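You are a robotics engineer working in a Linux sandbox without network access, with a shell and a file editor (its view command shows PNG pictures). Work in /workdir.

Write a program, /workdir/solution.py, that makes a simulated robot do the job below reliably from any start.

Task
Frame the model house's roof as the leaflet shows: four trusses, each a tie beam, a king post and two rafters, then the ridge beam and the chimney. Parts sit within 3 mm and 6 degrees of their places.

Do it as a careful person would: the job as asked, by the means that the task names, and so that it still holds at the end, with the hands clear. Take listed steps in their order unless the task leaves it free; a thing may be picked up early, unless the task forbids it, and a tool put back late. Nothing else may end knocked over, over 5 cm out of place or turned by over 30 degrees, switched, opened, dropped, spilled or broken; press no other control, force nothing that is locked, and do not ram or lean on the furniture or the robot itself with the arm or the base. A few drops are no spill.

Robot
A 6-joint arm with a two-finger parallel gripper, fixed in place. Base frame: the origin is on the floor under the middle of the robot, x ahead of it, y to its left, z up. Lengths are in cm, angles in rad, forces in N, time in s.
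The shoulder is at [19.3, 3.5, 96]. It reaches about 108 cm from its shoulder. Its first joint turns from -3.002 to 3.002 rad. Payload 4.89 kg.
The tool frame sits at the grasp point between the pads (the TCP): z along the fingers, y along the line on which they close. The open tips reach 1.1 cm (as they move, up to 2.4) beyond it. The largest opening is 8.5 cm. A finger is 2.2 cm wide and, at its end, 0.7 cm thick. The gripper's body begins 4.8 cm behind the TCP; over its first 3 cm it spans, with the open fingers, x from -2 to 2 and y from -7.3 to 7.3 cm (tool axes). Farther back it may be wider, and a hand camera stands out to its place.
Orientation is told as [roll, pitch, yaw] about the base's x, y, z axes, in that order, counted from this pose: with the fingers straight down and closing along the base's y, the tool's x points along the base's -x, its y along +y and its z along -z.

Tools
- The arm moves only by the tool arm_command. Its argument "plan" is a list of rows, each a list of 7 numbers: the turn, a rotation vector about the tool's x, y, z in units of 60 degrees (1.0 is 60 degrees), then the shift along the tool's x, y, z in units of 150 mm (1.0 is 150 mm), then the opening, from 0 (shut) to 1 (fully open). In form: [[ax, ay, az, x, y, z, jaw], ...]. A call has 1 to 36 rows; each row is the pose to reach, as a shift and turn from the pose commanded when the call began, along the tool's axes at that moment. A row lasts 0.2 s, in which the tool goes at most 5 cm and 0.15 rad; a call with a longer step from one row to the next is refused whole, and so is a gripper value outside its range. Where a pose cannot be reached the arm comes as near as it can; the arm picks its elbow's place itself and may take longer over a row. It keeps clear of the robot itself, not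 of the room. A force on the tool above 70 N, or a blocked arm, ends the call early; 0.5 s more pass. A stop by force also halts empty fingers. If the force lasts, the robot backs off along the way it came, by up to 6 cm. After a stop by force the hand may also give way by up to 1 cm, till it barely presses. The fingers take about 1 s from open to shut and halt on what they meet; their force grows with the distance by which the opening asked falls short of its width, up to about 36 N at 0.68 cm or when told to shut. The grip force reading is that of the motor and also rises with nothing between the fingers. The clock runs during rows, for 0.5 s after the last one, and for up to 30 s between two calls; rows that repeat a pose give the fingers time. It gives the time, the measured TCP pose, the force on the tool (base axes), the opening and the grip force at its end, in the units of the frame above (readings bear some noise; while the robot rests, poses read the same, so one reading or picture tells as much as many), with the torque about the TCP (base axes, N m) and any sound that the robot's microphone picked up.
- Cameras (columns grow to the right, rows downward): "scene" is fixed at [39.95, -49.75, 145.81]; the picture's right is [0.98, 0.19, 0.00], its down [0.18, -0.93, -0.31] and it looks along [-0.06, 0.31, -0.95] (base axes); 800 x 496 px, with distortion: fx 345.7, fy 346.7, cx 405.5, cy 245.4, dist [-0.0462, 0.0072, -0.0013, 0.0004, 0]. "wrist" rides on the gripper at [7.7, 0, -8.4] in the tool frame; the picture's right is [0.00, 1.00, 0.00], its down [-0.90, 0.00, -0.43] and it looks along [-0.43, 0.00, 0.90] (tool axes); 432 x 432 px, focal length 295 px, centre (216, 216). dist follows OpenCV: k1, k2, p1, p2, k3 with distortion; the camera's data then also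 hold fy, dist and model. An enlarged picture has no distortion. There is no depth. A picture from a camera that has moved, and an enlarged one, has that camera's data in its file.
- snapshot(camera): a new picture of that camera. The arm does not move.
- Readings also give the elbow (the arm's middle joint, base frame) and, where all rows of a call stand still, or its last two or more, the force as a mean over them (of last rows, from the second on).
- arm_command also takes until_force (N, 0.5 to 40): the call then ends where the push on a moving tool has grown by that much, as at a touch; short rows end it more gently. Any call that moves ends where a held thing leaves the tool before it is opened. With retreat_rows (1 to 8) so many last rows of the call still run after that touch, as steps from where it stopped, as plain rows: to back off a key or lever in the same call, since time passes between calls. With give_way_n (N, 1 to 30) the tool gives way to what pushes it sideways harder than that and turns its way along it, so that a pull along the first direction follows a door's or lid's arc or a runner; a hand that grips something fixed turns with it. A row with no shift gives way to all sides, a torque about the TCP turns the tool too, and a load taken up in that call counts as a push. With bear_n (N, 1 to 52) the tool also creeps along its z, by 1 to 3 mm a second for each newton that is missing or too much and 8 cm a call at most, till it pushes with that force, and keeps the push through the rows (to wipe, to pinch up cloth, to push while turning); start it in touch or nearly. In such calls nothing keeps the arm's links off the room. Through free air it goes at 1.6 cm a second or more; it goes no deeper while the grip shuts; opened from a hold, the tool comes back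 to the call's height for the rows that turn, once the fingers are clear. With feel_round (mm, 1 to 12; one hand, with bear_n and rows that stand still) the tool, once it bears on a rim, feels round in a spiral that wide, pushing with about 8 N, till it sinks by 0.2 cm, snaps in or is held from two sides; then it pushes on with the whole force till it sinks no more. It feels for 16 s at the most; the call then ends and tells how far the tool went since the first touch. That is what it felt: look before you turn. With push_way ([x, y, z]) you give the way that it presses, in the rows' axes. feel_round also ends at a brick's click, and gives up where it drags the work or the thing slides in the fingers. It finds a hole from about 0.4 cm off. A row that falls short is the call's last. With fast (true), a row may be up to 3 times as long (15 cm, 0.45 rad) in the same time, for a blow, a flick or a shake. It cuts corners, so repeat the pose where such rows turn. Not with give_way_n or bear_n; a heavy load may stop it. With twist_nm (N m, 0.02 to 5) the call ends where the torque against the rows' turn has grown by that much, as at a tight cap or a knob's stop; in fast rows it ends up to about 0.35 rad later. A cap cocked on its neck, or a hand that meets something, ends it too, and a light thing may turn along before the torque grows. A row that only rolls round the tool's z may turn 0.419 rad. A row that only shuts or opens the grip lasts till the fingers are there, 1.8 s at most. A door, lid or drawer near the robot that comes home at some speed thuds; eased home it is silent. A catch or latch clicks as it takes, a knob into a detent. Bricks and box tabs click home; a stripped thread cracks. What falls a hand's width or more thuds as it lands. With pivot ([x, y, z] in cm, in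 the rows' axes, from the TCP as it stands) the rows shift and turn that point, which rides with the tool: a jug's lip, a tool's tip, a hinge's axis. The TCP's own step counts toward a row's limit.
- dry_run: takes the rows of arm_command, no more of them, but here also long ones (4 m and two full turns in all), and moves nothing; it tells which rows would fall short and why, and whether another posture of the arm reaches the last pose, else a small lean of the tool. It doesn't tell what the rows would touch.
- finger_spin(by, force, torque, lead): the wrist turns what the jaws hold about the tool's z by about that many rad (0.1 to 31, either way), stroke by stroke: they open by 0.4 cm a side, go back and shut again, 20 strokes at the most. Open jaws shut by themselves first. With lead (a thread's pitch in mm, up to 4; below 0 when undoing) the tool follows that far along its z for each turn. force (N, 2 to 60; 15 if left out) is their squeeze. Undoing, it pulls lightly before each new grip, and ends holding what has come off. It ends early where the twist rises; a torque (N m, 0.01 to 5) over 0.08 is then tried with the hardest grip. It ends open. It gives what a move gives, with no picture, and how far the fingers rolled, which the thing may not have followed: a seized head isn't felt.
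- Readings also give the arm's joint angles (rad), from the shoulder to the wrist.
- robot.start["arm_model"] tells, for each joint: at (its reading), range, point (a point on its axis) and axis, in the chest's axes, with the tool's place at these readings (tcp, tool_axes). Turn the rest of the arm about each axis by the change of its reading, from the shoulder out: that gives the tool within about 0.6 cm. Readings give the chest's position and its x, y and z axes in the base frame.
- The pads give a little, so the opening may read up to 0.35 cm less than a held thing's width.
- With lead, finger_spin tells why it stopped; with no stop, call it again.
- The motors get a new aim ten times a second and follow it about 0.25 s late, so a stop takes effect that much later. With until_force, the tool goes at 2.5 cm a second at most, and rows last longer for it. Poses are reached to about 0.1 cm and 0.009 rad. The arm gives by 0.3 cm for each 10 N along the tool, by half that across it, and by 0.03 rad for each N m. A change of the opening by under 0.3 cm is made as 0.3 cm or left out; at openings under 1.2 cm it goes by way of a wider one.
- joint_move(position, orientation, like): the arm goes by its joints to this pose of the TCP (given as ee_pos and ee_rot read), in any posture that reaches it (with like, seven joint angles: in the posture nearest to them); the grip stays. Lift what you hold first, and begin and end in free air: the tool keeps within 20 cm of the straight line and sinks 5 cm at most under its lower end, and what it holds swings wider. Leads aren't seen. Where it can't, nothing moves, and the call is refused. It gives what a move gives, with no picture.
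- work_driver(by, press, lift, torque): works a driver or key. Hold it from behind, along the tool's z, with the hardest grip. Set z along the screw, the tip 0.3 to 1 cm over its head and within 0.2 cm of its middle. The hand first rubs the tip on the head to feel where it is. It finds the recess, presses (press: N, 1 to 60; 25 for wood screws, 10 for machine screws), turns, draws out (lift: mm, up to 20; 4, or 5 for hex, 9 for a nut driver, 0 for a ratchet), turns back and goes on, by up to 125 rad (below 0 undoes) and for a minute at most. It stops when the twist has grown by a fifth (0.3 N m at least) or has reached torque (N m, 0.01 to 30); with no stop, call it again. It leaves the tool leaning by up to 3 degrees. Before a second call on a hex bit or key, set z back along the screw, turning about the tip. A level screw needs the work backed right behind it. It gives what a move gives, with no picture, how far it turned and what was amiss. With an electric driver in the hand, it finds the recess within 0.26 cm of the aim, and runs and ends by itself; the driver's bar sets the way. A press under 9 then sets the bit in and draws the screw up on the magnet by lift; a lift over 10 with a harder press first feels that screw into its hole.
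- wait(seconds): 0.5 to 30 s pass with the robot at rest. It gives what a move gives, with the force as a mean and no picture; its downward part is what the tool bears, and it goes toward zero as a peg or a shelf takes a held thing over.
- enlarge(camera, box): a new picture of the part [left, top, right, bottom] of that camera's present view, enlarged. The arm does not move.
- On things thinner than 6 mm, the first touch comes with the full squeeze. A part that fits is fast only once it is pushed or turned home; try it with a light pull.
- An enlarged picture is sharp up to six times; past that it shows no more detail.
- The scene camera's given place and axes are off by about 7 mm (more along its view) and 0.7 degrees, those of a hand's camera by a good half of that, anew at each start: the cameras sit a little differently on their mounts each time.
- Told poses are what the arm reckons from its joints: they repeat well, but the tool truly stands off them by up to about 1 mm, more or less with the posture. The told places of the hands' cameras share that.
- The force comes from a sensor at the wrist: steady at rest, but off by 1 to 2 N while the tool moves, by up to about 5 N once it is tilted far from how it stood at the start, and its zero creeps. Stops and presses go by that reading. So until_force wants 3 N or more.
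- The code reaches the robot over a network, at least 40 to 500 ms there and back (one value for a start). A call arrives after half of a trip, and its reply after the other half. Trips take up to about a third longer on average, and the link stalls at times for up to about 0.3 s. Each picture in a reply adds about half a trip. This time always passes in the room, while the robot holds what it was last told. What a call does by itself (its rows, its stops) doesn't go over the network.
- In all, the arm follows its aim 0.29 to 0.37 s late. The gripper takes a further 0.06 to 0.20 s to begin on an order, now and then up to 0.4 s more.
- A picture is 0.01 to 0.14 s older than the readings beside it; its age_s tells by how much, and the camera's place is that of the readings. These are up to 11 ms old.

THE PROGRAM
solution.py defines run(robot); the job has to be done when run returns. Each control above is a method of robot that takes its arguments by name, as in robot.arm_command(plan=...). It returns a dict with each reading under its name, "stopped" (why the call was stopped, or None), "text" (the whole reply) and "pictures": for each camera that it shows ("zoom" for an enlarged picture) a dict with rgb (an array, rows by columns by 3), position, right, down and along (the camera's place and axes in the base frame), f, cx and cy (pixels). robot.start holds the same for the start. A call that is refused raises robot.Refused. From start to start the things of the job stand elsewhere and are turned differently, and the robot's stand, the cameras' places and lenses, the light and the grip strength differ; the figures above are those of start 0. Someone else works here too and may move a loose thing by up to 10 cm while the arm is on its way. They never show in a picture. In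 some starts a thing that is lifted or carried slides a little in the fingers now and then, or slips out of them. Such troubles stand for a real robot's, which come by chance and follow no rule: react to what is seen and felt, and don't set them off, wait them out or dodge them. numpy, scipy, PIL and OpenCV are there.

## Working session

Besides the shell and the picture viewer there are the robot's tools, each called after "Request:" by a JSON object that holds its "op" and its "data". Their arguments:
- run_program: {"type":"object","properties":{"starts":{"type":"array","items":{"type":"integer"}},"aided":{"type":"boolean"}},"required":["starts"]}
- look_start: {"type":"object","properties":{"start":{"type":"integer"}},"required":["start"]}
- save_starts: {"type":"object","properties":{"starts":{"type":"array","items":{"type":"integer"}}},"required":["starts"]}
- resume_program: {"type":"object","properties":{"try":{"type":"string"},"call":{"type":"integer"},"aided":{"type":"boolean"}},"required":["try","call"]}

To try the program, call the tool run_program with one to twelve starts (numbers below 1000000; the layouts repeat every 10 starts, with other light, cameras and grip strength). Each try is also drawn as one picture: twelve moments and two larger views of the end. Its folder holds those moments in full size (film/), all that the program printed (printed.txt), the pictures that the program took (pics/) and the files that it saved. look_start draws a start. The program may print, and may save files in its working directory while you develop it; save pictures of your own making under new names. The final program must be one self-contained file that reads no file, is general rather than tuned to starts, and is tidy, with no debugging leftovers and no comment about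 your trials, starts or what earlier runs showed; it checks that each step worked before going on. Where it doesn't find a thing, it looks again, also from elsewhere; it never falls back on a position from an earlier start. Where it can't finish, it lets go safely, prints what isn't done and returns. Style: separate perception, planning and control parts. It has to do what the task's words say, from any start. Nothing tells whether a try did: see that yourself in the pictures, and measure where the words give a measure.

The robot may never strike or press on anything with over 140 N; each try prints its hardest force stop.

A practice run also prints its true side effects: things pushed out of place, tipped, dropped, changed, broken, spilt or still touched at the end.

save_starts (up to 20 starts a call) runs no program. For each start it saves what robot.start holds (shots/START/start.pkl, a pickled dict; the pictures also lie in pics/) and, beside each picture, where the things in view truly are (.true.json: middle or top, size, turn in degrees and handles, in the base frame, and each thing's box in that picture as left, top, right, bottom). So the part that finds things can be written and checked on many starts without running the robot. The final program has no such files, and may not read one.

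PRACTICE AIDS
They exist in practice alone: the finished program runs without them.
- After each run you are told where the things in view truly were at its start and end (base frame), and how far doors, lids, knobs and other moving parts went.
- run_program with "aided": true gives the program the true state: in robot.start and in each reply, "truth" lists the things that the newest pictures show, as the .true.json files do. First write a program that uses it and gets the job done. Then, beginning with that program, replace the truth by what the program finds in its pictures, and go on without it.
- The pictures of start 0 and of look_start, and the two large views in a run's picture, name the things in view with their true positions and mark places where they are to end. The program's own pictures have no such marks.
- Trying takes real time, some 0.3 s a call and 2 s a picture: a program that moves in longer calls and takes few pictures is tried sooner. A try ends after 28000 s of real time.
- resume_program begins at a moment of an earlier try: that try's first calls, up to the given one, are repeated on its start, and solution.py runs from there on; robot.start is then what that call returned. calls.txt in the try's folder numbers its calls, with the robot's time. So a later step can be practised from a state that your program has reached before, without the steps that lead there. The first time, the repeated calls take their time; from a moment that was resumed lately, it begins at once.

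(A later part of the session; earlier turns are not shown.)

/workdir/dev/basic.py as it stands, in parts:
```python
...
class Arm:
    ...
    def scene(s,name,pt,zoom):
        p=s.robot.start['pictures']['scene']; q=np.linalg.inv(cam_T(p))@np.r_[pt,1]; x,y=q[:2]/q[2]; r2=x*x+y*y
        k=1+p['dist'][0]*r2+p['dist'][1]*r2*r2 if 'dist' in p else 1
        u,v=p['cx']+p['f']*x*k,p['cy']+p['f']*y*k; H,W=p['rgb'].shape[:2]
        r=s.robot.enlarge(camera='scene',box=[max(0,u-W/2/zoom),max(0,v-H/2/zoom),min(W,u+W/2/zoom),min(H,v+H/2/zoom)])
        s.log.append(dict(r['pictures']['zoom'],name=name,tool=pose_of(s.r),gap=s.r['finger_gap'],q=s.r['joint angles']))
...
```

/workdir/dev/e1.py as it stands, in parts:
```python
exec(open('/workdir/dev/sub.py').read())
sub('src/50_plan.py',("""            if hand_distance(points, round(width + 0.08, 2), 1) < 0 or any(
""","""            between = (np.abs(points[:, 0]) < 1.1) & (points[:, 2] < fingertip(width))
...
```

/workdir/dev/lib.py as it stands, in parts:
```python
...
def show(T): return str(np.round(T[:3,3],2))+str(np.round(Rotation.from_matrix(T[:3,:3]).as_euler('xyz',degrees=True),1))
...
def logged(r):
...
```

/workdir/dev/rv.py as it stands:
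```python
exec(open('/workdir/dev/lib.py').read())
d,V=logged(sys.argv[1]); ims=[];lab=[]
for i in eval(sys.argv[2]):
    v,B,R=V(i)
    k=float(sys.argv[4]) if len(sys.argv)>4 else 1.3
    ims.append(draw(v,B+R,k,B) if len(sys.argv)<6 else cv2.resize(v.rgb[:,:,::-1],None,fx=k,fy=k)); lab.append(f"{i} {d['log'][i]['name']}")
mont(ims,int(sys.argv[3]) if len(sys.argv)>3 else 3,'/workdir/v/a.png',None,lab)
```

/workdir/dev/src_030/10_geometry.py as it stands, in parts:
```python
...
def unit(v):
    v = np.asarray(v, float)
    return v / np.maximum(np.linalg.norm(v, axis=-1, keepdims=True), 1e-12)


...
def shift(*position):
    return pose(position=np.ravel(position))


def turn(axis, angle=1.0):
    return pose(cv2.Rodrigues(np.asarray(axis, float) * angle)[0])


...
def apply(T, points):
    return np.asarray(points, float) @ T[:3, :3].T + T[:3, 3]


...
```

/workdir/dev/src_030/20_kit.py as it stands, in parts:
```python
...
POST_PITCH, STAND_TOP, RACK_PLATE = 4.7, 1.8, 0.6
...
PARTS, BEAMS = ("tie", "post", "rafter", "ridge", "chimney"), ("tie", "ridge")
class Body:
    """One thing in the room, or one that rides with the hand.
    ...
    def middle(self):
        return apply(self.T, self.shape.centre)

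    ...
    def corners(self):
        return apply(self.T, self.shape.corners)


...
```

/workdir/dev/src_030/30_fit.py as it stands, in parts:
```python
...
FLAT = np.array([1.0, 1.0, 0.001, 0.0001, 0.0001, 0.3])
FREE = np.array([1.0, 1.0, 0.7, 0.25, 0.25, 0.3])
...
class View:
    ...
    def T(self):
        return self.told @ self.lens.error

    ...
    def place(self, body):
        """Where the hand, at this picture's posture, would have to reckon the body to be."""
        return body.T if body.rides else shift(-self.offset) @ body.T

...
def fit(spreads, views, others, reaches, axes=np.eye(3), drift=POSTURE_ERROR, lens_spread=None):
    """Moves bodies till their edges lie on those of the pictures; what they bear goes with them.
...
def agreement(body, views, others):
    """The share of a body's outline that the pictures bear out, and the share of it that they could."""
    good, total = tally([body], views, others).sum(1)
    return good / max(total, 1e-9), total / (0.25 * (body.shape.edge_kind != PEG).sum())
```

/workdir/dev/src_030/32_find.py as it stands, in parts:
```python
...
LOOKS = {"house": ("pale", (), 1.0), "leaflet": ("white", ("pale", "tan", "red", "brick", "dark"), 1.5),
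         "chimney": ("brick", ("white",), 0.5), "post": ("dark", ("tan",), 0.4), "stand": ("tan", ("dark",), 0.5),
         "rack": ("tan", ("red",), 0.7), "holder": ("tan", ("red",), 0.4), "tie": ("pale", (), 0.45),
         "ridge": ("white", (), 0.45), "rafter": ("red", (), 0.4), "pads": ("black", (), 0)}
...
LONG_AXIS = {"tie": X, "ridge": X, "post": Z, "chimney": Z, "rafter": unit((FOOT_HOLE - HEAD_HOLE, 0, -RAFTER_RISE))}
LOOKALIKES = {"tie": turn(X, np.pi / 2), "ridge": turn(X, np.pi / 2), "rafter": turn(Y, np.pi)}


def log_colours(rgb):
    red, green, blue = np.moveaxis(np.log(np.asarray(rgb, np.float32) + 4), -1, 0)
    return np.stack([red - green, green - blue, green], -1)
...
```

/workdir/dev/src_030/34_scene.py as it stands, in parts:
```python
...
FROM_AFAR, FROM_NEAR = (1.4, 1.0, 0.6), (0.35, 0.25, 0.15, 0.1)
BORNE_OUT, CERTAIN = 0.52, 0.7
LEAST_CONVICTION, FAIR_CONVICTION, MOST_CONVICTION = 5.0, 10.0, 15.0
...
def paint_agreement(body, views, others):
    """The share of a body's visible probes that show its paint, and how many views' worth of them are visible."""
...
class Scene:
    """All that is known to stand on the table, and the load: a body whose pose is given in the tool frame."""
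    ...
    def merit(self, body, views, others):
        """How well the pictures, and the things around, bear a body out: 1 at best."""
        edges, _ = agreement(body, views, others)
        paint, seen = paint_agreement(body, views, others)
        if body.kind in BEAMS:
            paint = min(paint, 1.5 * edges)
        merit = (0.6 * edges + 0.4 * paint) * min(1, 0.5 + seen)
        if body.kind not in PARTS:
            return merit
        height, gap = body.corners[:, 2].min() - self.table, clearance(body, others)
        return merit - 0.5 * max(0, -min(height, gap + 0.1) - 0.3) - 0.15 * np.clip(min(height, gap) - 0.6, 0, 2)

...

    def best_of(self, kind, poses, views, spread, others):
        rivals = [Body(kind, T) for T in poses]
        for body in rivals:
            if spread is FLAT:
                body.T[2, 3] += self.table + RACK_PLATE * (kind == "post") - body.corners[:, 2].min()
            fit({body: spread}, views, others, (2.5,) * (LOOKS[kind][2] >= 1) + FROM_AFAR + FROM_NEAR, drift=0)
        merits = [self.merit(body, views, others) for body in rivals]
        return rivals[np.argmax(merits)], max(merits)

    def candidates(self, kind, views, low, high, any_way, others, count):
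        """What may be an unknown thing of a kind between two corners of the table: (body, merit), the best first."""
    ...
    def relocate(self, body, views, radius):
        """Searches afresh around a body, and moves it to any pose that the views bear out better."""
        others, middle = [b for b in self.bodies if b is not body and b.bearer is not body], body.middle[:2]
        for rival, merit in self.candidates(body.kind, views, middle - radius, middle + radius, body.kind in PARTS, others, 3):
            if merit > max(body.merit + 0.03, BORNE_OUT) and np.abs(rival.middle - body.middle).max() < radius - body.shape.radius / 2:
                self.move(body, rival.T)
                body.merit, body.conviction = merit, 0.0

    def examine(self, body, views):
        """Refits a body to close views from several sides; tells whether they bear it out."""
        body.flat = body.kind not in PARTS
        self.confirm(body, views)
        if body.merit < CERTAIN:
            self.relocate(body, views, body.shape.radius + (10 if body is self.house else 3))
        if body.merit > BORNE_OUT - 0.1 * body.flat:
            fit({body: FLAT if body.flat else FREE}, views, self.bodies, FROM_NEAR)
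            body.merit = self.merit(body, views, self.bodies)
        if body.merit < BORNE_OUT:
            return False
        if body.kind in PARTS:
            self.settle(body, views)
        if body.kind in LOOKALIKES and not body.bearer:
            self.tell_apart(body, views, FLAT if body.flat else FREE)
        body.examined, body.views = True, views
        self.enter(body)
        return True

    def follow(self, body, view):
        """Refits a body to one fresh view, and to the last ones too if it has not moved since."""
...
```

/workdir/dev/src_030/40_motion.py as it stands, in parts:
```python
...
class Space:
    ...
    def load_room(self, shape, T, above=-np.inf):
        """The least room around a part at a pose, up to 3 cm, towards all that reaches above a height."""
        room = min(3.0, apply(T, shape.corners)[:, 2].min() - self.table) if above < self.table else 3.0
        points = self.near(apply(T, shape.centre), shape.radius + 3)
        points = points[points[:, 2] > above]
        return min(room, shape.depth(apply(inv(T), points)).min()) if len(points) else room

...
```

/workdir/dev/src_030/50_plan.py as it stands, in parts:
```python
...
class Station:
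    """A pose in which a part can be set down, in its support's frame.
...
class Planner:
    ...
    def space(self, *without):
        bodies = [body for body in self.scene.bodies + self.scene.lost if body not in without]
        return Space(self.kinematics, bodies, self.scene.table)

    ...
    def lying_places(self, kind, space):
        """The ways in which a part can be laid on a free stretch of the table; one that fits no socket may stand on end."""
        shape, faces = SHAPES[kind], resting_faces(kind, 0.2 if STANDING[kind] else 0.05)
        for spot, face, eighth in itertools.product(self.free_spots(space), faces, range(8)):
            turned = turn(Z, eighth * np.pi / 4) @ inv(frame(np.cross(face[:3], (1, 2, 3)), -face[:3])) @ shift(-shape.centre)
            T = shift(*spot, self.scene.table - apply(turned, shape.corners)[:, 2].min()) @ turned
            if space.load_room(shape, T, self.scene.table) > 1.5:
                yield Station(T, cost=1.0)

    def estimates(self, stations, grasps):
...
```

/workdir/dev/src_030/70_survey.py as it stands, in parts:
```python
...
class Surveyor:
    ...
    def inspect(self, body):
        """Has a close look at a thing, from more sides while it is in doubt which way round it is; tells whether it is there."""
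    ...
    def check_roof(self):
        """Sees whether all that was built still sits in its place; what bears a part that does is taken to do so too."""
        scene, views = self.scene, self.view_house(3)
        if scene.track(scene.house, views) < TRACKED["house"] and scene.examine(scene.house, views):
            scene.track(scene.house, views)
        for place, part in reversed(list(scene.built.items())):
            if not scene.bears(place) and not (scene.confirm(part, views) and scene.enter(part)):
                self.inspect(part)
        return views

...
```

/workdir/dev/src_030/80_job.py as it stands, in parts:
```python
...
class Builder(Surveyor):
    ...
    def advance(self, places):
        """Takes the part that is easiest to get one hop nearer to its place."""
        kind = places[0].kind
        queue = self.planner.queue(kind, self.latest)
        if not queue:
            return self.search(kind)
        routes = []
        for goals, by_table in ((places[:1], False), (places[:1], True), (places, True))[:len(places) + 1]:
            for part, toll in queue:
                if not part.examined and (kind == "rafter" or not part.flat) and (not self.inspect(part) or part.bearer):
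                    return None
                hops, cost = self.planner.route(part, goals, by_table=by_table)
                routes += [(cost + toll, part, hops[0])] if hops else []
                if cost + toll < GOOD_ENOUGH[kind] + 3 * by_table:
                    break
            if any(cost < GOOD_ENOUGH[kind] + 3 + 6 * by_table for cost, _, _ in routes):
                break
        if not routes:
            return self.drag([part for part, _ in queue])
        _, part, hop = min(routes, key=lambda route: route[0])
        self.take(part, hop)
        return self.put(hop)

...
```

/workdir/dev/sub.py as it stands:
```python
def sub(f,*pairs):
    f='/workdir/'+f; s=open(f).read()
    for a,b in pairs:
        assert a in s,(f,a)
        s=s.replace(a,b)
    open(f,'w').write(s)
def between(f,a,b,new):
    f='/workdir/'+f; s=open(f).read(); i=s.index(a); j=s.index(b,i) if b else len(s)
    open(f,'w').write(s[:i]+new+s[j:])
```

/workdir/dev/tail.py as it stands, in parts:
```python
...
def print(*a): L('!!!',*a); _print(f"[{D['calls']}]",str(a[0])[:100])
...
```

```bash
cd /workdir && export OMP_NUM_THREADS=1 OPENBLAS_NUM_THREADS=1 && cat dev/sub.py && python3 - <<'E'
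import sys; sys.path.insert(0,'dev')
from sub import *
sub('src/32_find.py',('''LOOKALIKES = {"tie": turn(X, np.pi / 2), "ridge": turn(X, np.pi / 2), "rafter": turn(Y, np.pi)}
''','''LOOKALIKES = {"tie": turn(X, np.pi / 2), "ridge": turn(X, np.pi / 2), "rafter": turn(Y, np.pi)}
# Other ways round in which a part has much the same outline from afar.
OTHER_WAYS = {"post": [shift(0, 0, 8.4) @ turn(X, np.pi)],
              "chimney": [turn(Z, np.pi / 2), *(shift(0, 0, 14) @ turn(axis, np.pi) for axis in (X, unit(X + Y)))]}
'''))
sub('src/34_scene.py',('''        rivals = [Body(kind, T) for T in poses]
        for body in rivals:
            if spread is FLAT:
                body.T[2, 3] += self.table + RACK_PLATE * (kind == "post") - body.corners[:, 2].min()
            fit({body: spread}, views, others, (2.5,) * (LOOKS[kind][2] >= 1) + FROM_AFAR + FROM_NEAR, drift=0)
        merits = [self.merit(body, views, others) for body in rivals]
        return rivals[np.argmax(merits)], max(merits)
''','''        """The body that the views bear out best, of those fitted from some poses; and its merit."""
        def fitted(T):
            body = Body(kind, T)
            if spread is FLAT:
                body.T[2, 3] += self.table + RACK_PLATE * (kind == "post") - body.corners[:, 2].min()
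            fit({body: spread}, views, others, (2.5,) * (LOOKS[kind][2] >= 1) + FROM_AFAR + FROM_NEAR, drift=0)
            return body, self.merit(body, views, others)

        best = max(map(fitted, poses), key=lambda pair: pair[1])
        twins = [fitted(best[0].T @ way) for way in OTHER_WAYS.get(kind, ()) if spread is FREE]
        return max([best, *twins], key=lambda pair: pair[1])
'''))
E
cat > dev/t10.py <<'E'
from lib import *
d,V=logged('026_start72')
for idx in ([315,316,317,318,319,320,321],[322,323],[325,326,327],[329,330],[332,333,334],[335,336],[385,386]):
    vs=[V(i)[0] for i in idx]; B=V(idx[-1])[1]
    print(idx,[d['log'][i]['name'] for i in idx][:2])
    ch=[b for b in B if b.kind=='chimney']
    if not ch: continue
    sc=Scene(); sc.bodies=[b for b in B if b.kind!='chimney']; sc.house=sc.bodies[0]; sc.table=sc.house.T[2,3]
    m=ch[0].middle[:2]; t=time.time()
    print('   logged',show(ch[0].T))
    for b,me in sc.candidates('chimney',vs,m-14,m+14,True,sc.bodies,3): print('   ',show(b.T),b.middle.round(1),round(me,2))
    print('   %.1fs'%(time.time()-t))
E
cd dev && python3 t10.py
```

```text
def sub(f,*pairs):
    f='/workdir/'+f; s=open(f).read()
    for a,b in pairs:
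        assert a in s,(f,a)
        s=s.replace(a,b)
    open(f,'w').write(s)
def between(f,a,b,new):
    f='/workdir/'+f; s=open(f).read(); i=s.index(a); j=s.index(b,i) if b else len(s)
    open(f,'w').write(s[:i]+new+s[j:])
[315, 316, 317, 318, 319, 320, 321] ['989 tour', '991 tour']
   logged [32.42 96.38 74.75][71.  -4.3 15.9]
    [36.26 85.15 75.31][-57.   87.9  49.9] [34.4 91.4 75.4] 0.81
    [35.42 88.1  75.15][-55.4  85.5  51.3] [33.5 94.3 75.4] 0.61
    [33.15 96.88 75.3 ][ 76.  -41.2  21.1] [34.5 90.6 76.5] 0.45
   3.0s
[322, 323] ['1003 tour', '1005 tour']
   logged [35.82 86.52 75.48][  1.8  88.8 108.7]
    [36.08 85.64 75.44][  7.6  89.3 114.5] [34.2 91.9 75.5] 0.78
    [35.82 86.51 75.43][  5.3  88.9 112.3] [33.9 92.7 75.6] 0.75
    [35.82 86.5  75.43][  6.   88.9 112.9] [33.9 92.7 75.6] 0.75
   1.5s
[325, 326, 327] ['1014 tour', '1016 tour']
   logged [32.13 97.42 75.25][  0.   88.8 -65.2]
    [37.74 85.43 75.32][-21.2  88.7  94.4] [34.9 91.3 75.5] 0.91
    [31.51 98.42 75.71][161.5  87.9  97.3] [34.3 92.6 75.5] 0.73
   1.5s
[329, 330] ['1022 tour', '1024 tour']
   logged [37.71 85.47 75.38][-36.3  89.   79. ]
    [37.71 85.47 75.37][-38.3  89.   77. ] [34.9 91.3 75.5] 0.93
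    [33.02 95.29 75.59][157.1  88.4  92.7] [35.8 89.4 75.4] 0.61
   1.0s
[332, 333, 334] ['1033 tour', '1035 tour']
   logged [31.74 96.62 75.55][135.7  89.1  73.2]
    [37.91 84.88 75.34][-23.9  88.7  94. ] [34.9 90.6 75.5] 0.9
    [31.13 97.61 75.76][166.4  87.8 104.6] [34.2 91.9 75.5] 0.73
   1.4s
[335, 336] ['1039 tour', '1041 tour']
   logged [31.74 96.65 75.59][128.4  89.2  66. ]
    [37.9  84.91 75.34][-27.4  89.   90.3] [34.9 90.7 75.4] 0.92
    [37.9  84.91 75.34][ 26.8 -89.  -89.1] [34.9 90.7 75.4] 0.9
    [37.9  84.91 75.34][ 27.3 -89.  -89.6] [34.9 90.7 75.4] 0.9
   1.6s
[385, 386] ['1151 tour', '1153 tour']
   logged [67.77 33.39 75.77][167.7  88.8  32.6]
    [58.81 24.43 75.47][   2.   -89.3 -137.2] [63.4 29.  75.5] 0.92
    [58.81 24.43 75.47][   2.2  -89.3 -137.3] [63.4 29.  75.5] 0.92
    [66.06 32.51 74.98][ 46.2   5.3 -45.8] [63.  28.9 79.5] 0.54
   1.4s
```

```bash
cd /workdir/dev && export OMP_NUM_THREADS=1 OPENBLAS_NUM_THREADS=1 && python3 rv.py 026_start72 "(322,323,324)" 3 1
```

```text
(no output)
```

View /workdir/v/a.png

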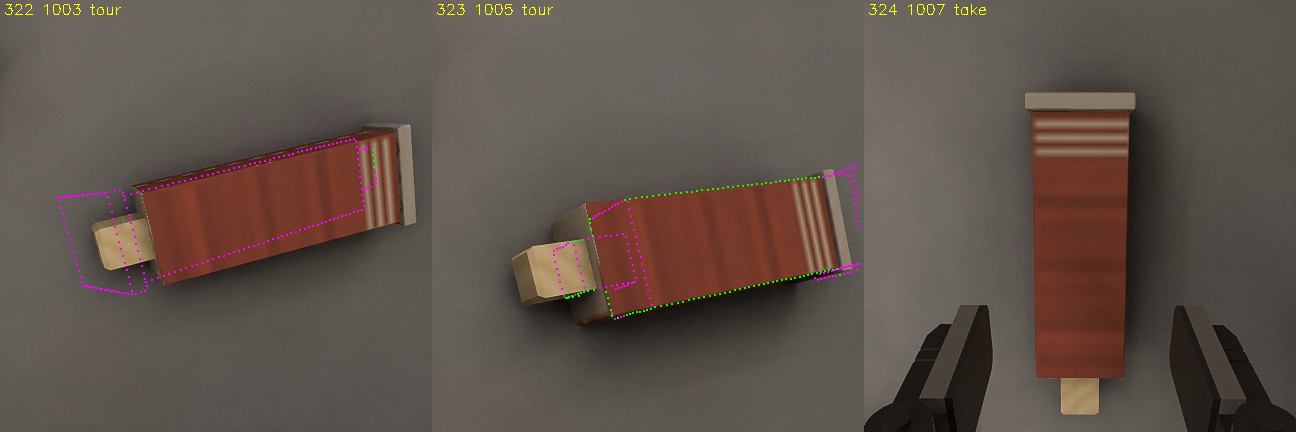

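```bash
cd /workdir && export OMP_NUM_THREADS=1 OPENBLAS_NUM_THREADS=1 && python3 - <<'E'
import sys; sys.path.insert(0,'dev')
from sub import *
sub('src/34_scene.py',('''        def fitted(T):
            body = Body(kind, T)
            if spread is FLAT:
                body.T[2, 3] += self.table + RACK_PLATE * (kind == "post") - body.corners[:, 2].min()
            fit({body: spread}, views, others, (2.5,) * (LOOKS[kind][2] >= 1) + FROM_AFAR + FROM_NEAR, drift=0)
            return body, self.merit(body, views, others)

        best = max(map(fitted, poses), key=lambda pair: pair[1])
        twins = [fitted(best[0].T @ way) for way in OTHER_WAYS.get(kind, ()) if spread is FREE]
        return max([best, *twins], key=lambda pair: pair[1])
''','''        rivals = [Body(kind, T) for T in poses]
        for body in rivals:
            if spread is FLAT:
                body.T[2, 3] += self.table + RACK_PLATE * (kind == "post") - body.corners[:, 2].min()
            fit({body: spread}, views, others, reaches or (2.5,) * (LOOKS[kind][2] >= 1) + FROM_AFAR + FROM_NEAR, drift=0)
        merits = [self.merit(body, views, others) for body in rivals]
        return rivals[np.argmax(merits)], max(merits)
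'''),
('def best_of(self, kind, poses, views, spread, others):','def best_of(self, kind, poses, views, spread, others, reaches=()):'),
('''    def examine(self, body, views):
''','''    def second_guess(self, part, views):
        """Turns a part round, and then draws it along its length, wherever the views bear that out better."""
        others, lengthwise = [b for b in self.bodies if b is not part], np.outer(np.arange(-2, 2.1, 0.5), LONG_AXIS[part.kind])
        for ways, reaches in ((OTHER_WAYS.get(part.kind, ()), ()), (map(shift, lengthwise), FROM_NEAR)):
            rival, merit = self.best_of(part.kind, [part.T @ way for way in (np.eye(4), *ways)], views, FREE, others, reaches)
            if merit > part.merit + 0.02:
                part.T, part.merit = rival.T, merit

    def examine(self, body, views):
'''),
('''            self.relocate(body, views, body.shape.radius + (10 if body is self.house else 3))
''','''            self.relocate(body, views, body.shape.radius + (10 if body is self.house else 3))
        if body.kind in PARTS and not body.bearer and not body.sunk and 0.4 < body.merit < BEYOND_DOUBT:
            self.second_guess(body, views)
'''),
('BORNE_OUT, CERTAIN = 0.52, 0.7','BORNE_OUT, CERTAIN, BEYOND_DOUBT = 0.52, 0.7, 0.88'))
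sub('src/80_job.py',('''                if not part.examined and (kind == "rafter" or not part.flat) and (not self.inspect(part) or part.bearer):
''','''                as_laid_out = part.flat and part.conviction >= LEAST_CONVICTION and kind != "rafter"
                if not part.examined and not as_laid_out and (not self.inspect(part) or part.bearer):
'''))
E
cat > dev/t10.py <<'E'
from lib import *
d,V=logged('026_start72')
for idx in ([322,323],[329,330],[335,336],[385,386]):
    vs=[V(i)[0] for i in idx]; B=V(idx[0])[1]
    ch=[b for b in B if b.kind=='chimney'][0]
    sc=Scene(); sc.bodies=B; sc.house=sc.bodies[0]; sc.table=sc.house.T[2,3]
    t=time.time(); print(idx,'   logged',show(ch.T))
    print('   ',sc.examine(ch,vs),show(ch.T),ch.middle.round(1),round(ch.merit,2),'%.1fs'%(time.time()-t))
E
cd dev && python3 t10.py; sed -n 713,736p ../runs/026_start72/log.txt | cut -c1-250
```

```text
[322, 323]    logged [32.42 96.38 74.75][71.  -4.3 15.9]
    True [36.26 85.11 75.39][  3.4  89.2 110.4] [34.4 91.3 75.5] 0.89 1.5s
[329, 330]    logged [32.01 97.52 75.25][  0.   88.8 -64.5]
    True [37.71 85.47 75.37][-37.7  89.   77.6] [34.9 91.3 75.5] 0.93 0.7s
[335, 336]    logged [31.74 96.62 75.55][135.7  89.1  73.2]
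    True [37.91 84.91 75.39][-27.4  89.1  90.4] [34.9 90.7 75.5] 0.93 0.5s
[385, 386]    logged [67.83 33.42 75.62][-158.9   88.7   66. ]
    True [67.77 33.39 75.77][166.4  88.8  31.3] [63.2 28.8 75.6] 0.72 0.5s
[1043 t=2412]   follow pic 337 chimney True 0.74 False [31.62 96.89 75.53][101.3  89.4  39. ] moved [ 0.07  0.   -0.26][ 0.  -0.4 -0.1]
[1045 t=2417]   grip 0 gap 3.61 35.9 F [-0.9, 1.2, 0.5]
[1046 t=2419] PUT holder
[1049 t=2428]   sight pic 338 load 0.48 slid [-0.05 -0.  ] -2.4 holder 0.76 [ 0.04 -0.26] off  [-0.25  0.03  4.96] [0.4 2.5 0. ]
[1058 t=2449]   examine pic 341 holder False 0.40 True [29.61 77.94 73.89][ -0.   -0.  133.9] moved [-0. -0.  0.][-0.  0.  0.]
[1058 t=2449] LOSE holder [29.6 77.9 74.9] 0.40
[1058 t=2449] !!! Trying again: the holder may have moved.
[1064 t=2457] detect holder [] missing 1 0.0s
[1072 t=2465] detect holder [] missing 1 0.1s
[1072 t=2465] TAKE STOCK
[1078 t=2475] ROOF house 0.87 [0.08 0.06] [0.46, 0.09, 0.64, 0.81, -0.11, -0.11, 0.17, 0.71, 0.92, 0.53, 0.0, 0.91, 0.89, 0.91, 0.84, 0.0, 0.28]
[1082 t=2480]   examine pic 353 rafter False 0.30 False [37.35 48.55 83.14][  -0.1    0.1 -131.8] moved [-0. -0.  0.][-0.  0. -0.]
[1082 t=2480] LOSE rafter [37.4 48.5 83.1] 0.30
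[1086 t=2489]   examine pic 355 rafter True 0.64 False [39.   49.9  83.46][-27.6  41.2  15.1] moved [-2.16 -5.67  0.32][-27.7  41.1 147. ]
[1090 t=2496]   examine pic 357 rafter False 0.00 False [49.3  52.86 83.13][ 0.1 -0.  48. ] moved [0. 0. 0.][ 0.  0. -0.]
[1090 t=2496] LOSE rafter [49.3 52.9 83.1] 0.00
[1120 t=2535] LOSE rafter [39.  49.9 83.5] 0.47
[1120 t=2535] detect holder [([29.6, 77.9, 74.9], 0.87, True)] missing 0 0.7s
[1120 t=2535] detect rafter [([38.4, 47.5, 81.0], 0.7, False), ([49.4, 52.9, 82.9], 0.9, False)] missing 1 7.0s
[1126 t=2555] detect rafter [([41.9, 44.7, 83.2], 0.76, False)] missing 0 1.6s
[1126 t=2555] PUT ASIDE
[1130 t=2572]   grip 5.609999999999999 gap 5.59 0.0 F [-1.7, -1.7, -0.5]
[1130 t=2572] DROP chimney [63.4 29.  76.3] house frame [ -2.6 -23.5   2.4]
[1131 t=2576] --- checkpoint 1131 built 14
```

```bash
cd /workdir && grep -n "ridge" runs/026_start72/log.txt | cut -c1-230 | tail -42
```

```text
11:[44 t=58] detect ridge [([36.5, 29.8, 74.8], 0.83, True)] missing 0 1.0s
594:[853 t=2001]  route ridge [36.5 29.8 74.8] 4.2 [(1.5, 3.1, 'house', 'lean 0 camz -0.00')] 1.7s
595:[853 t=2001] TAKE ridge [36.5  29.77 74.76][ -0.   -0.  141.9] tip [ 2.   0.  -0.2] lean 0 camz 0.00
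596:[856 t=2011]   follow pic 262 ridge True 0.91 True [36.47 29.72 74.76][ -0.  -0. 142.] moved [-0.    0.06 -0.  ][-0. -0.  0.]
598:[859 t=2019] PUT ridge beam
601:[860 t=2025] DROP ridge [46.6 44.7 93.2] house frame [-2.3 -0.4 19.3]
604:[867 t=2034] detect ridge [] missing 1 3.2s
605:[875 t=2047] detect ridge [([45.4, 32.9, 80.3], 0.86, False)] missing 0 9.5s
607:[879 t=2062]   examine pic 271 ridge True 0.87 False [45.45 32.86 80.2 ][-82.6  30.7 -89.4] moved [ 0.03  0.06 -0.01][-0.6 -0.1  0. ]
608:[879 t=2062]  route ridge [45.5 32.9 80.2] inf [] 0.3s
609:[879 t=2062]  route ridge [45.5 32.9 80.2] 11.4 [(1.7, 3.3, None, 'lean 45 camz -0.71'), (1.5, 3.1, 'house', 'lean 45 camz 0.71')] 0.8s
610:[879 t=2062] TAKE ridge [45.45 32.86 80.2 ][-82.6  30.7 -89.4] tip [6.4 0.4 0. ] lean 15 camz 0.24
611:[881 t=2071]   follow pic 272 ridge True 0.91 False [45.46 32.85 80.11][-82.5  30.5 -89.4] moved [0.05 0.08 0.  ][ 0.1 -0.  -0.2]
618:[894 t=2100]   follow pic 275 ridge True 0.56 False [63.37 29.   84.64][  75.1   89.9 -138.5] moved [0.07 0.05 0.05][-0.1 -0.1  0.1]
620:[894 t=2100]  route ridge [63.4 29.  84.6] 8.3 [(1.5, 3.1, 'house', 'lean 45 camz 0.71')] 0.1s
621:[894 t=2100] TAKE ridge [63.37 29.   84.64][  75.1   89.9 -138.5] tip [2.1 0.  0.1] lean 45 camz -0.71
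622:[898 t=2119]   follow pic 276 ridge False 0.17 False [63.37 29.   84.64][  75.1   89.9 -138.5] moved [0. 0. 0.][ 0.  0. -0.]
624:[902 t=2126]   examine pic 278 ridge True 0.63 True [63.79 29.95 84.71][  9.1 -90.   -8.2] moved [-0.07 -1.03  0.18][ 34.5  -0.  179.9]
625:[902 t=2126] !!! Trying again: a ridge is not where it was.
627:[902 t=2126]  route ridge [63.8 30.  84.7] 5.3 [(1.5, 3.1, 'house', 'lean 45 camz 0.71')] 0.2s
628:[902 t=2126] TAKE ridge [63.79 29.95 84.71][  9.1 -90.   -8.2] tip [-2.1  0.  -0.1] lean 45 camz -0.71
629:[905 t=2138]   follow pic 279 ridge True 0.58 True [64.06 29.61 84.71][ 48.1 -90.  -81.3] moved [ 0.   -0.35 -0.27][-34.2   0.   -0. ]
630:[909 t=2145]   examine pic 281 ridge True 0.83 True [63.94 29.7  84.71][ 33.4 -90.  -67.1] moved [0.   0.01 0.15][-0.4  0.  -0. ]
631:[909 t=2145] !!! Trying again: a ridge is not where it was.
633:[909 t=2145]  route ridge [63.9 29.7 84.7] 5.4 [(1.5, 3.1, 'house', 'lean 45 camz 0.71')] 0.1s
634:[909 t=2145] TAKE ridge [63.94 29.7  84.71][ 33.4 -90.  -67.1] tip [-6.4  0.   0.4] lean 45 camz -0.71
635:[912 t=2155]   follow pic 282 ridge False 0.50 True [63.94 29.7  84.71][ 33.4 -90.  -67.1] moved [0. 0. 0.][-0.  0.  0.]
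636:[916 t=2163]   examine pic 284 ridge True 0.87 True [63.82 29.77 84.71][158.7 -90.  166.6] moved [ 0.   -0.01  0.14][-0.9 -0.   0. ]
637:[916 t=2163] !!! Trying again: a ridge is not where it was.
642:[952 t=2210]  route ridge [63.9 29.7 84.7] 5.9 [(1.5, 3.1, 'house', 'lean 15 camz -0.26')] 0.5s
643:[952 t=2210] TAKE ridge [63.92 29.66 84.71][153.1 -90.  172.1] tip [5.5 0.  1.9] lean 75 camz 0.97
644:[954 t=2214]   follow pic 303 ridge True 0.62 True [63.7  29.69 84.71][ 38.2 -90.  -72.1] moved [-0.  -0.1  0.2][ 0.9  0.  -0. ]
645:[958 t=2220]   examine pic 305 ridge True 0.75 True [63.88 29.56 84.71][ 21.6 -90.  -56.9] moved [-0.   -0.   -0.23][-1.4  0.  -0. ]
646:[958 t=2220] !!! Trying again: a ridge is not where it was.
648:[958 t=2220]  route ridge [63.9 29.6 84.7] 6.0 [(1.5, 3.1, 'house', 'lean 30 camz -0.50')] 0.6s
649:[958 t=2220] TAKE ridge [63.88 29.56 84.71][ 21.6 -90.  -56.9] tip [ 5.4  0.  -1. ] lean 60 camz 0.87
650:[960 t=2229]   follow pic 306 ridge True 0.63 True [63.94 29.63 84.71][  99.5  -90.  -134.2] moved [-0.    0.09 -0.01][ 0.7 -0.  -0. ]
652:[963 t=2236] PUT ridge beam
659:[974 t=2259]   follow pic 310 ridge True 0.92 False [47.85 46.55 88.68][ -0.   -0.2 138. ] moved [ 0.09  0.04 -0.04][-0.1 -0.2 -0. ]
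660:[974 t=2259] ENTER ridge beam True [0.05 0.01 0.02][-0.1 -0.1  0. ]
```

```bash
cd /workdir/dev && export OMP_NUM_THREADS=1 OPENBLAS_NUM_THREADS=1 && python3 rv.py 026_start72 "(275,276,278,279,281,282,385,386)" 4 1
```

```text
(no output)
```

View /workdir/v/a.png

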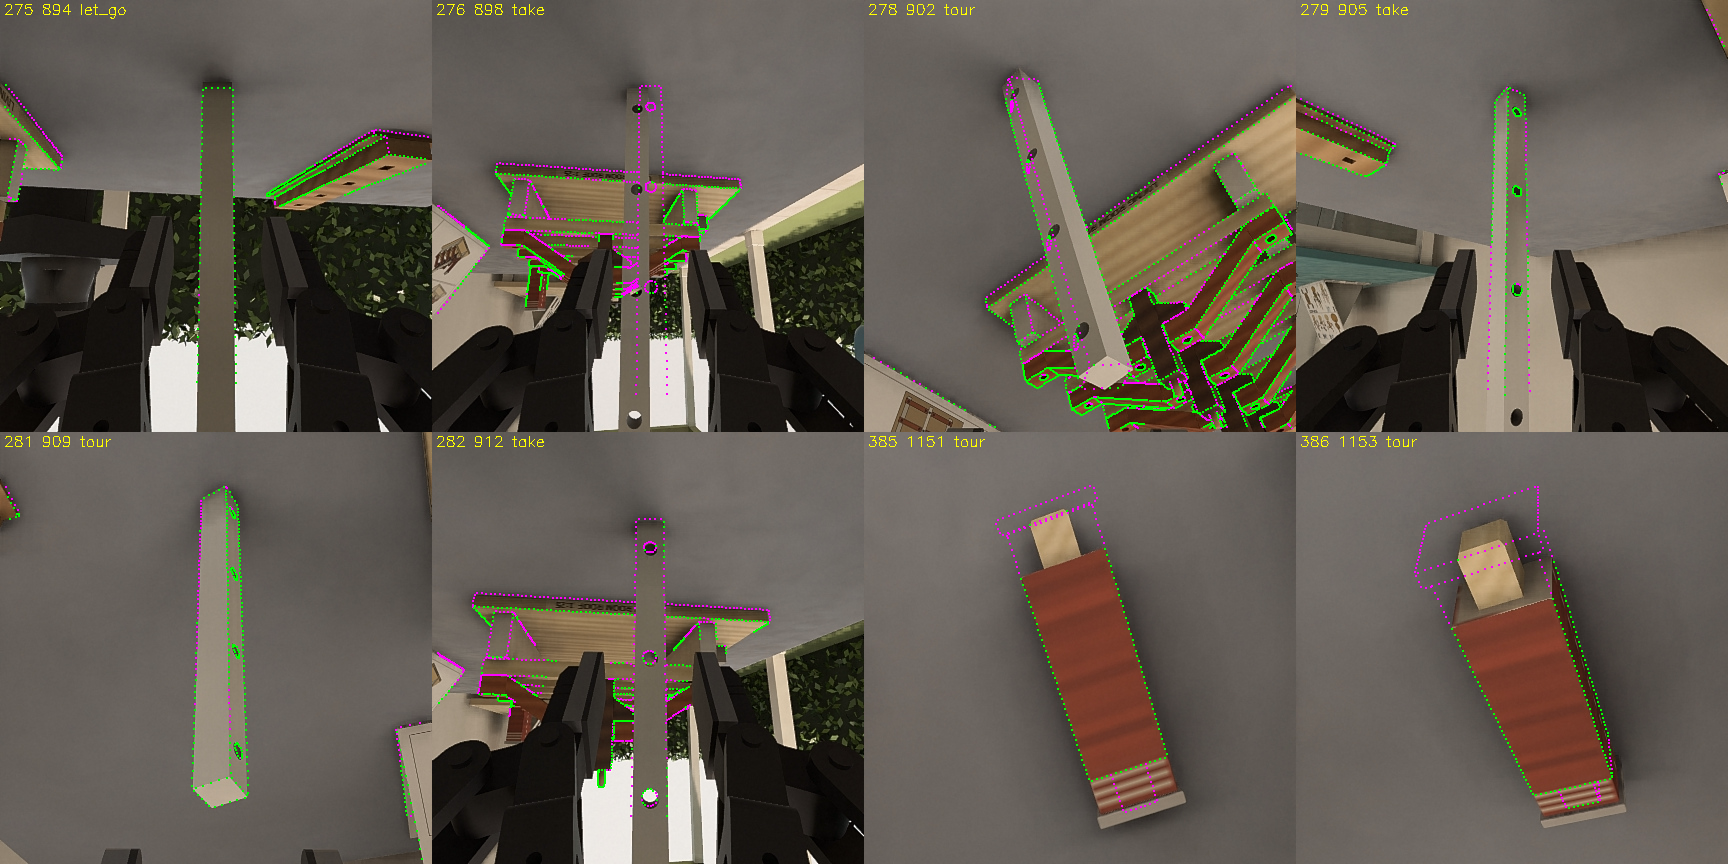

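```bash
cd /workdir && export OMP_NUM_THREADS=1 OPENBLAS_NUM_THREADS=1 && python3 - <<'E'
import sys; sys.path.insert(0,'dev')
from sub import *
between('src/34_scene.py','    def second_guess','    def examine','''    def second_guess(self, part, views):
        """Turns a part round and draws it along its length, if the views then bear it out better."""
        poses = [part.T @ way @ shift(along * LONG_AXIS[part.kind])
                 for way in (np.eye(4), *OTHER_WAYS.get(part.kind, ())) for along in np.arange(-2.1, 2.2, 0.6)]
        rival, merit = self.best_of(part.kind, poses, views, FREE, [b for b in self.bodies if b is not part], (0.45, 0.45) + FROM_NEAR)
        if merit > part.merit + 0.02:
            part.T, part.merit = rival.T, merit

''')
sub('src/32_find.py',('shift(0, 0, 14)','shift(0, 0, 13)'))
sub('src/34_scene.py',('paint = min(paint, 1.5 * edges)','paint = np.clip(paint, min(1, 3 * (edges - 0.6)), 1.5 * edges)'))
sub('src/70_survey.py',('''        """Sees whether all that was built still sits in its place; what bears a part that does is taken to do so too."""
''','''        """Sees where the house stands and, unless a load is in the way, whether all that was built still sits in its place.

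        What bears a part that does is taken to do so too.
        """
'''),('for place, part in reversed(list(scene.built.items())):','for place, part in reversed([] if scene.load else list(scene.built.items())):'))
E
cat >> dev/t10.py <<'E'
for idx in ([277,278],[280,281],[283,284],[304,305],[275],[276],[279],[282],[303],[306]):
    vs=[V(i)[0] for i in idx]; B=V(idx[0]-(len(idx)==1))[1]
    if idx==[275]: B=V(275)[1]
    ch=[b for b in B if b.kind=='ridge'][0]; ch.flat=idx[0]>278
    sc=Scene(); sc.bodies=B; sc.house=sc.bodies[0]; sc.table=sc.house.T[2,3]
    t=time.time(); print(idx,'   logged',show(ch.T),end='')
    print('   ',sc.examine(ch,vs) if len(vs)>1 else sc.follow(ch,vs[0]),show(ch.T),ch.flat,round(ch.merit,2),np.round([agreement(ch,vs,B)[0],paint_agreement(ch,vs,B)[0]],2),'%.1fs'%(time.time()-t))
E
cd dev && python3 t10.py
```

```text
[322, 323]    logged [32.42 96.38 74.75][71.  -4.3 15.9]
    True [36.26 85.11 75.39][  3.5  89.2 110.4] [34.4 91.3 75.5] 0.89 2.2s
[329, 330]    logged [32.01 97.52 75.25][  0.   88.8 -64.5]
    True [37.71 85.47 75.37][-37.7  89.   77.6] [34.9 91.3 75.5] 0.93 0.8s
[335, 336]    logged [31.74 96.62 75.55][135.7  89.1  73.2]
    True [37.91 84.91 75.39][-27.3  89.1  90.4] [34.9 90.7 75.5] 0.93 1.2s
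[385, 386]    logged [67.83 33.42 75.62][-158.9   88.7   66. ]
    True [58.8  24.43 75.42][ 1.2 89.3 46.1] [63.4 29.  75.5] 0.94 1.2s
[277, 278]    logged [63.37 29.   84.64][  75.1   89.9 -138.5]    True [63.74 30.   84.46][-58.8 -90.   59.5] True 0.63 [0.57 0.75] 0.8s
[280, 281]    logged [64.06 29.61 84.71][ 48.1 -90.  -81.3]    True [63.94 29.7  84.71][ 33.1 -90.  -66.8] True 0.83 [0.76 0.86] 0.3s
[283, 284]    logged [63.94 29.7  84.71][ 33.4 -90.  -67.1]    True [63.82 29.77 84.71][ 129.9  -90.  -164.6] True 0.96 [0.91 0.77] 0.2s
[304, 305]    logged [63.7  29.69 84.71][ 38.2 -90.  -72.1]    True [63.88 29.56 84.72][ 24.9 -90.  -60.2] True 0.75 [0.76 0.71] 0.3s
[275]    logged [63.37 29.   84.64][  75.1   89.9 -138.5]    True [63.34 28.96 84.59][  79.9   89.8 -133.6] False 0.9 [0.9  0.04] 0.0s
[276]    logged [63.37 29.   84.64][  75.1   89.9 -138.5]    False [63.37 29.   84.64][  75.1   89.9 -138.5] False 0.17 [0.11 0.14] 0.1s
[279]    logged [63.79 29.95 84.71][  9.1 -90.   -8.2]    True [64.07 29.6  84.71][ 48.3 -90.  -81.9] True 0.58 [0.68 0.42] 0.0s
[282]    logged [63.94 29.7  84.71][ 33.4 -90.  -67.1]    True [63.64 29.8  84.71][ 36.2 -90.  -69.4] True 0.66 [0.77 0.1 ] 0.1s
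[303]    logged [63.92 29.66 84.71][153.1 -90.  172.1]    True [63.7  29.69 84.71][ 23.1 -90.  -56.9] True 0.76 [0.82 0.3 ] 0.1s
[306]    logged [63.88 29.56 84.71][ 21.6 -90.  -56.9]    True [63.94 29.63 84.71][  99.9  -90.  -134.5] True 0.69 [0.78 0.38] 0.0s
```

```bash
cd /workdir && python3 - <<'E'
import sys; sys.path.insert(0,'dev')
from sub import *
sub('src/50_plan.py',('''            T = shift(*spot, self.scene.table - apply(turned, shape.corners)[:, 2].min()) @ turned
            if space.load_room(shape, T, self.scene.table) > 1.5:
                yield Station(T, cost=1.0)
''','''            height = -apply(turned, shape.corners)[:, 2].min()
            T = shift(*spot, self.scene.table + height) @ turned
            if space.load_room(shape, T, self.scene.table) > 1.5:
                yield Station(T, cost=max(1.0, 0.4 * height))
'''))
E
echo "dict(setbacks=25)" > dev/cfg.txt; dev/build.sh dev/tail.py; cp -r src dev/src_031
```

```text
2602 solution.py
```

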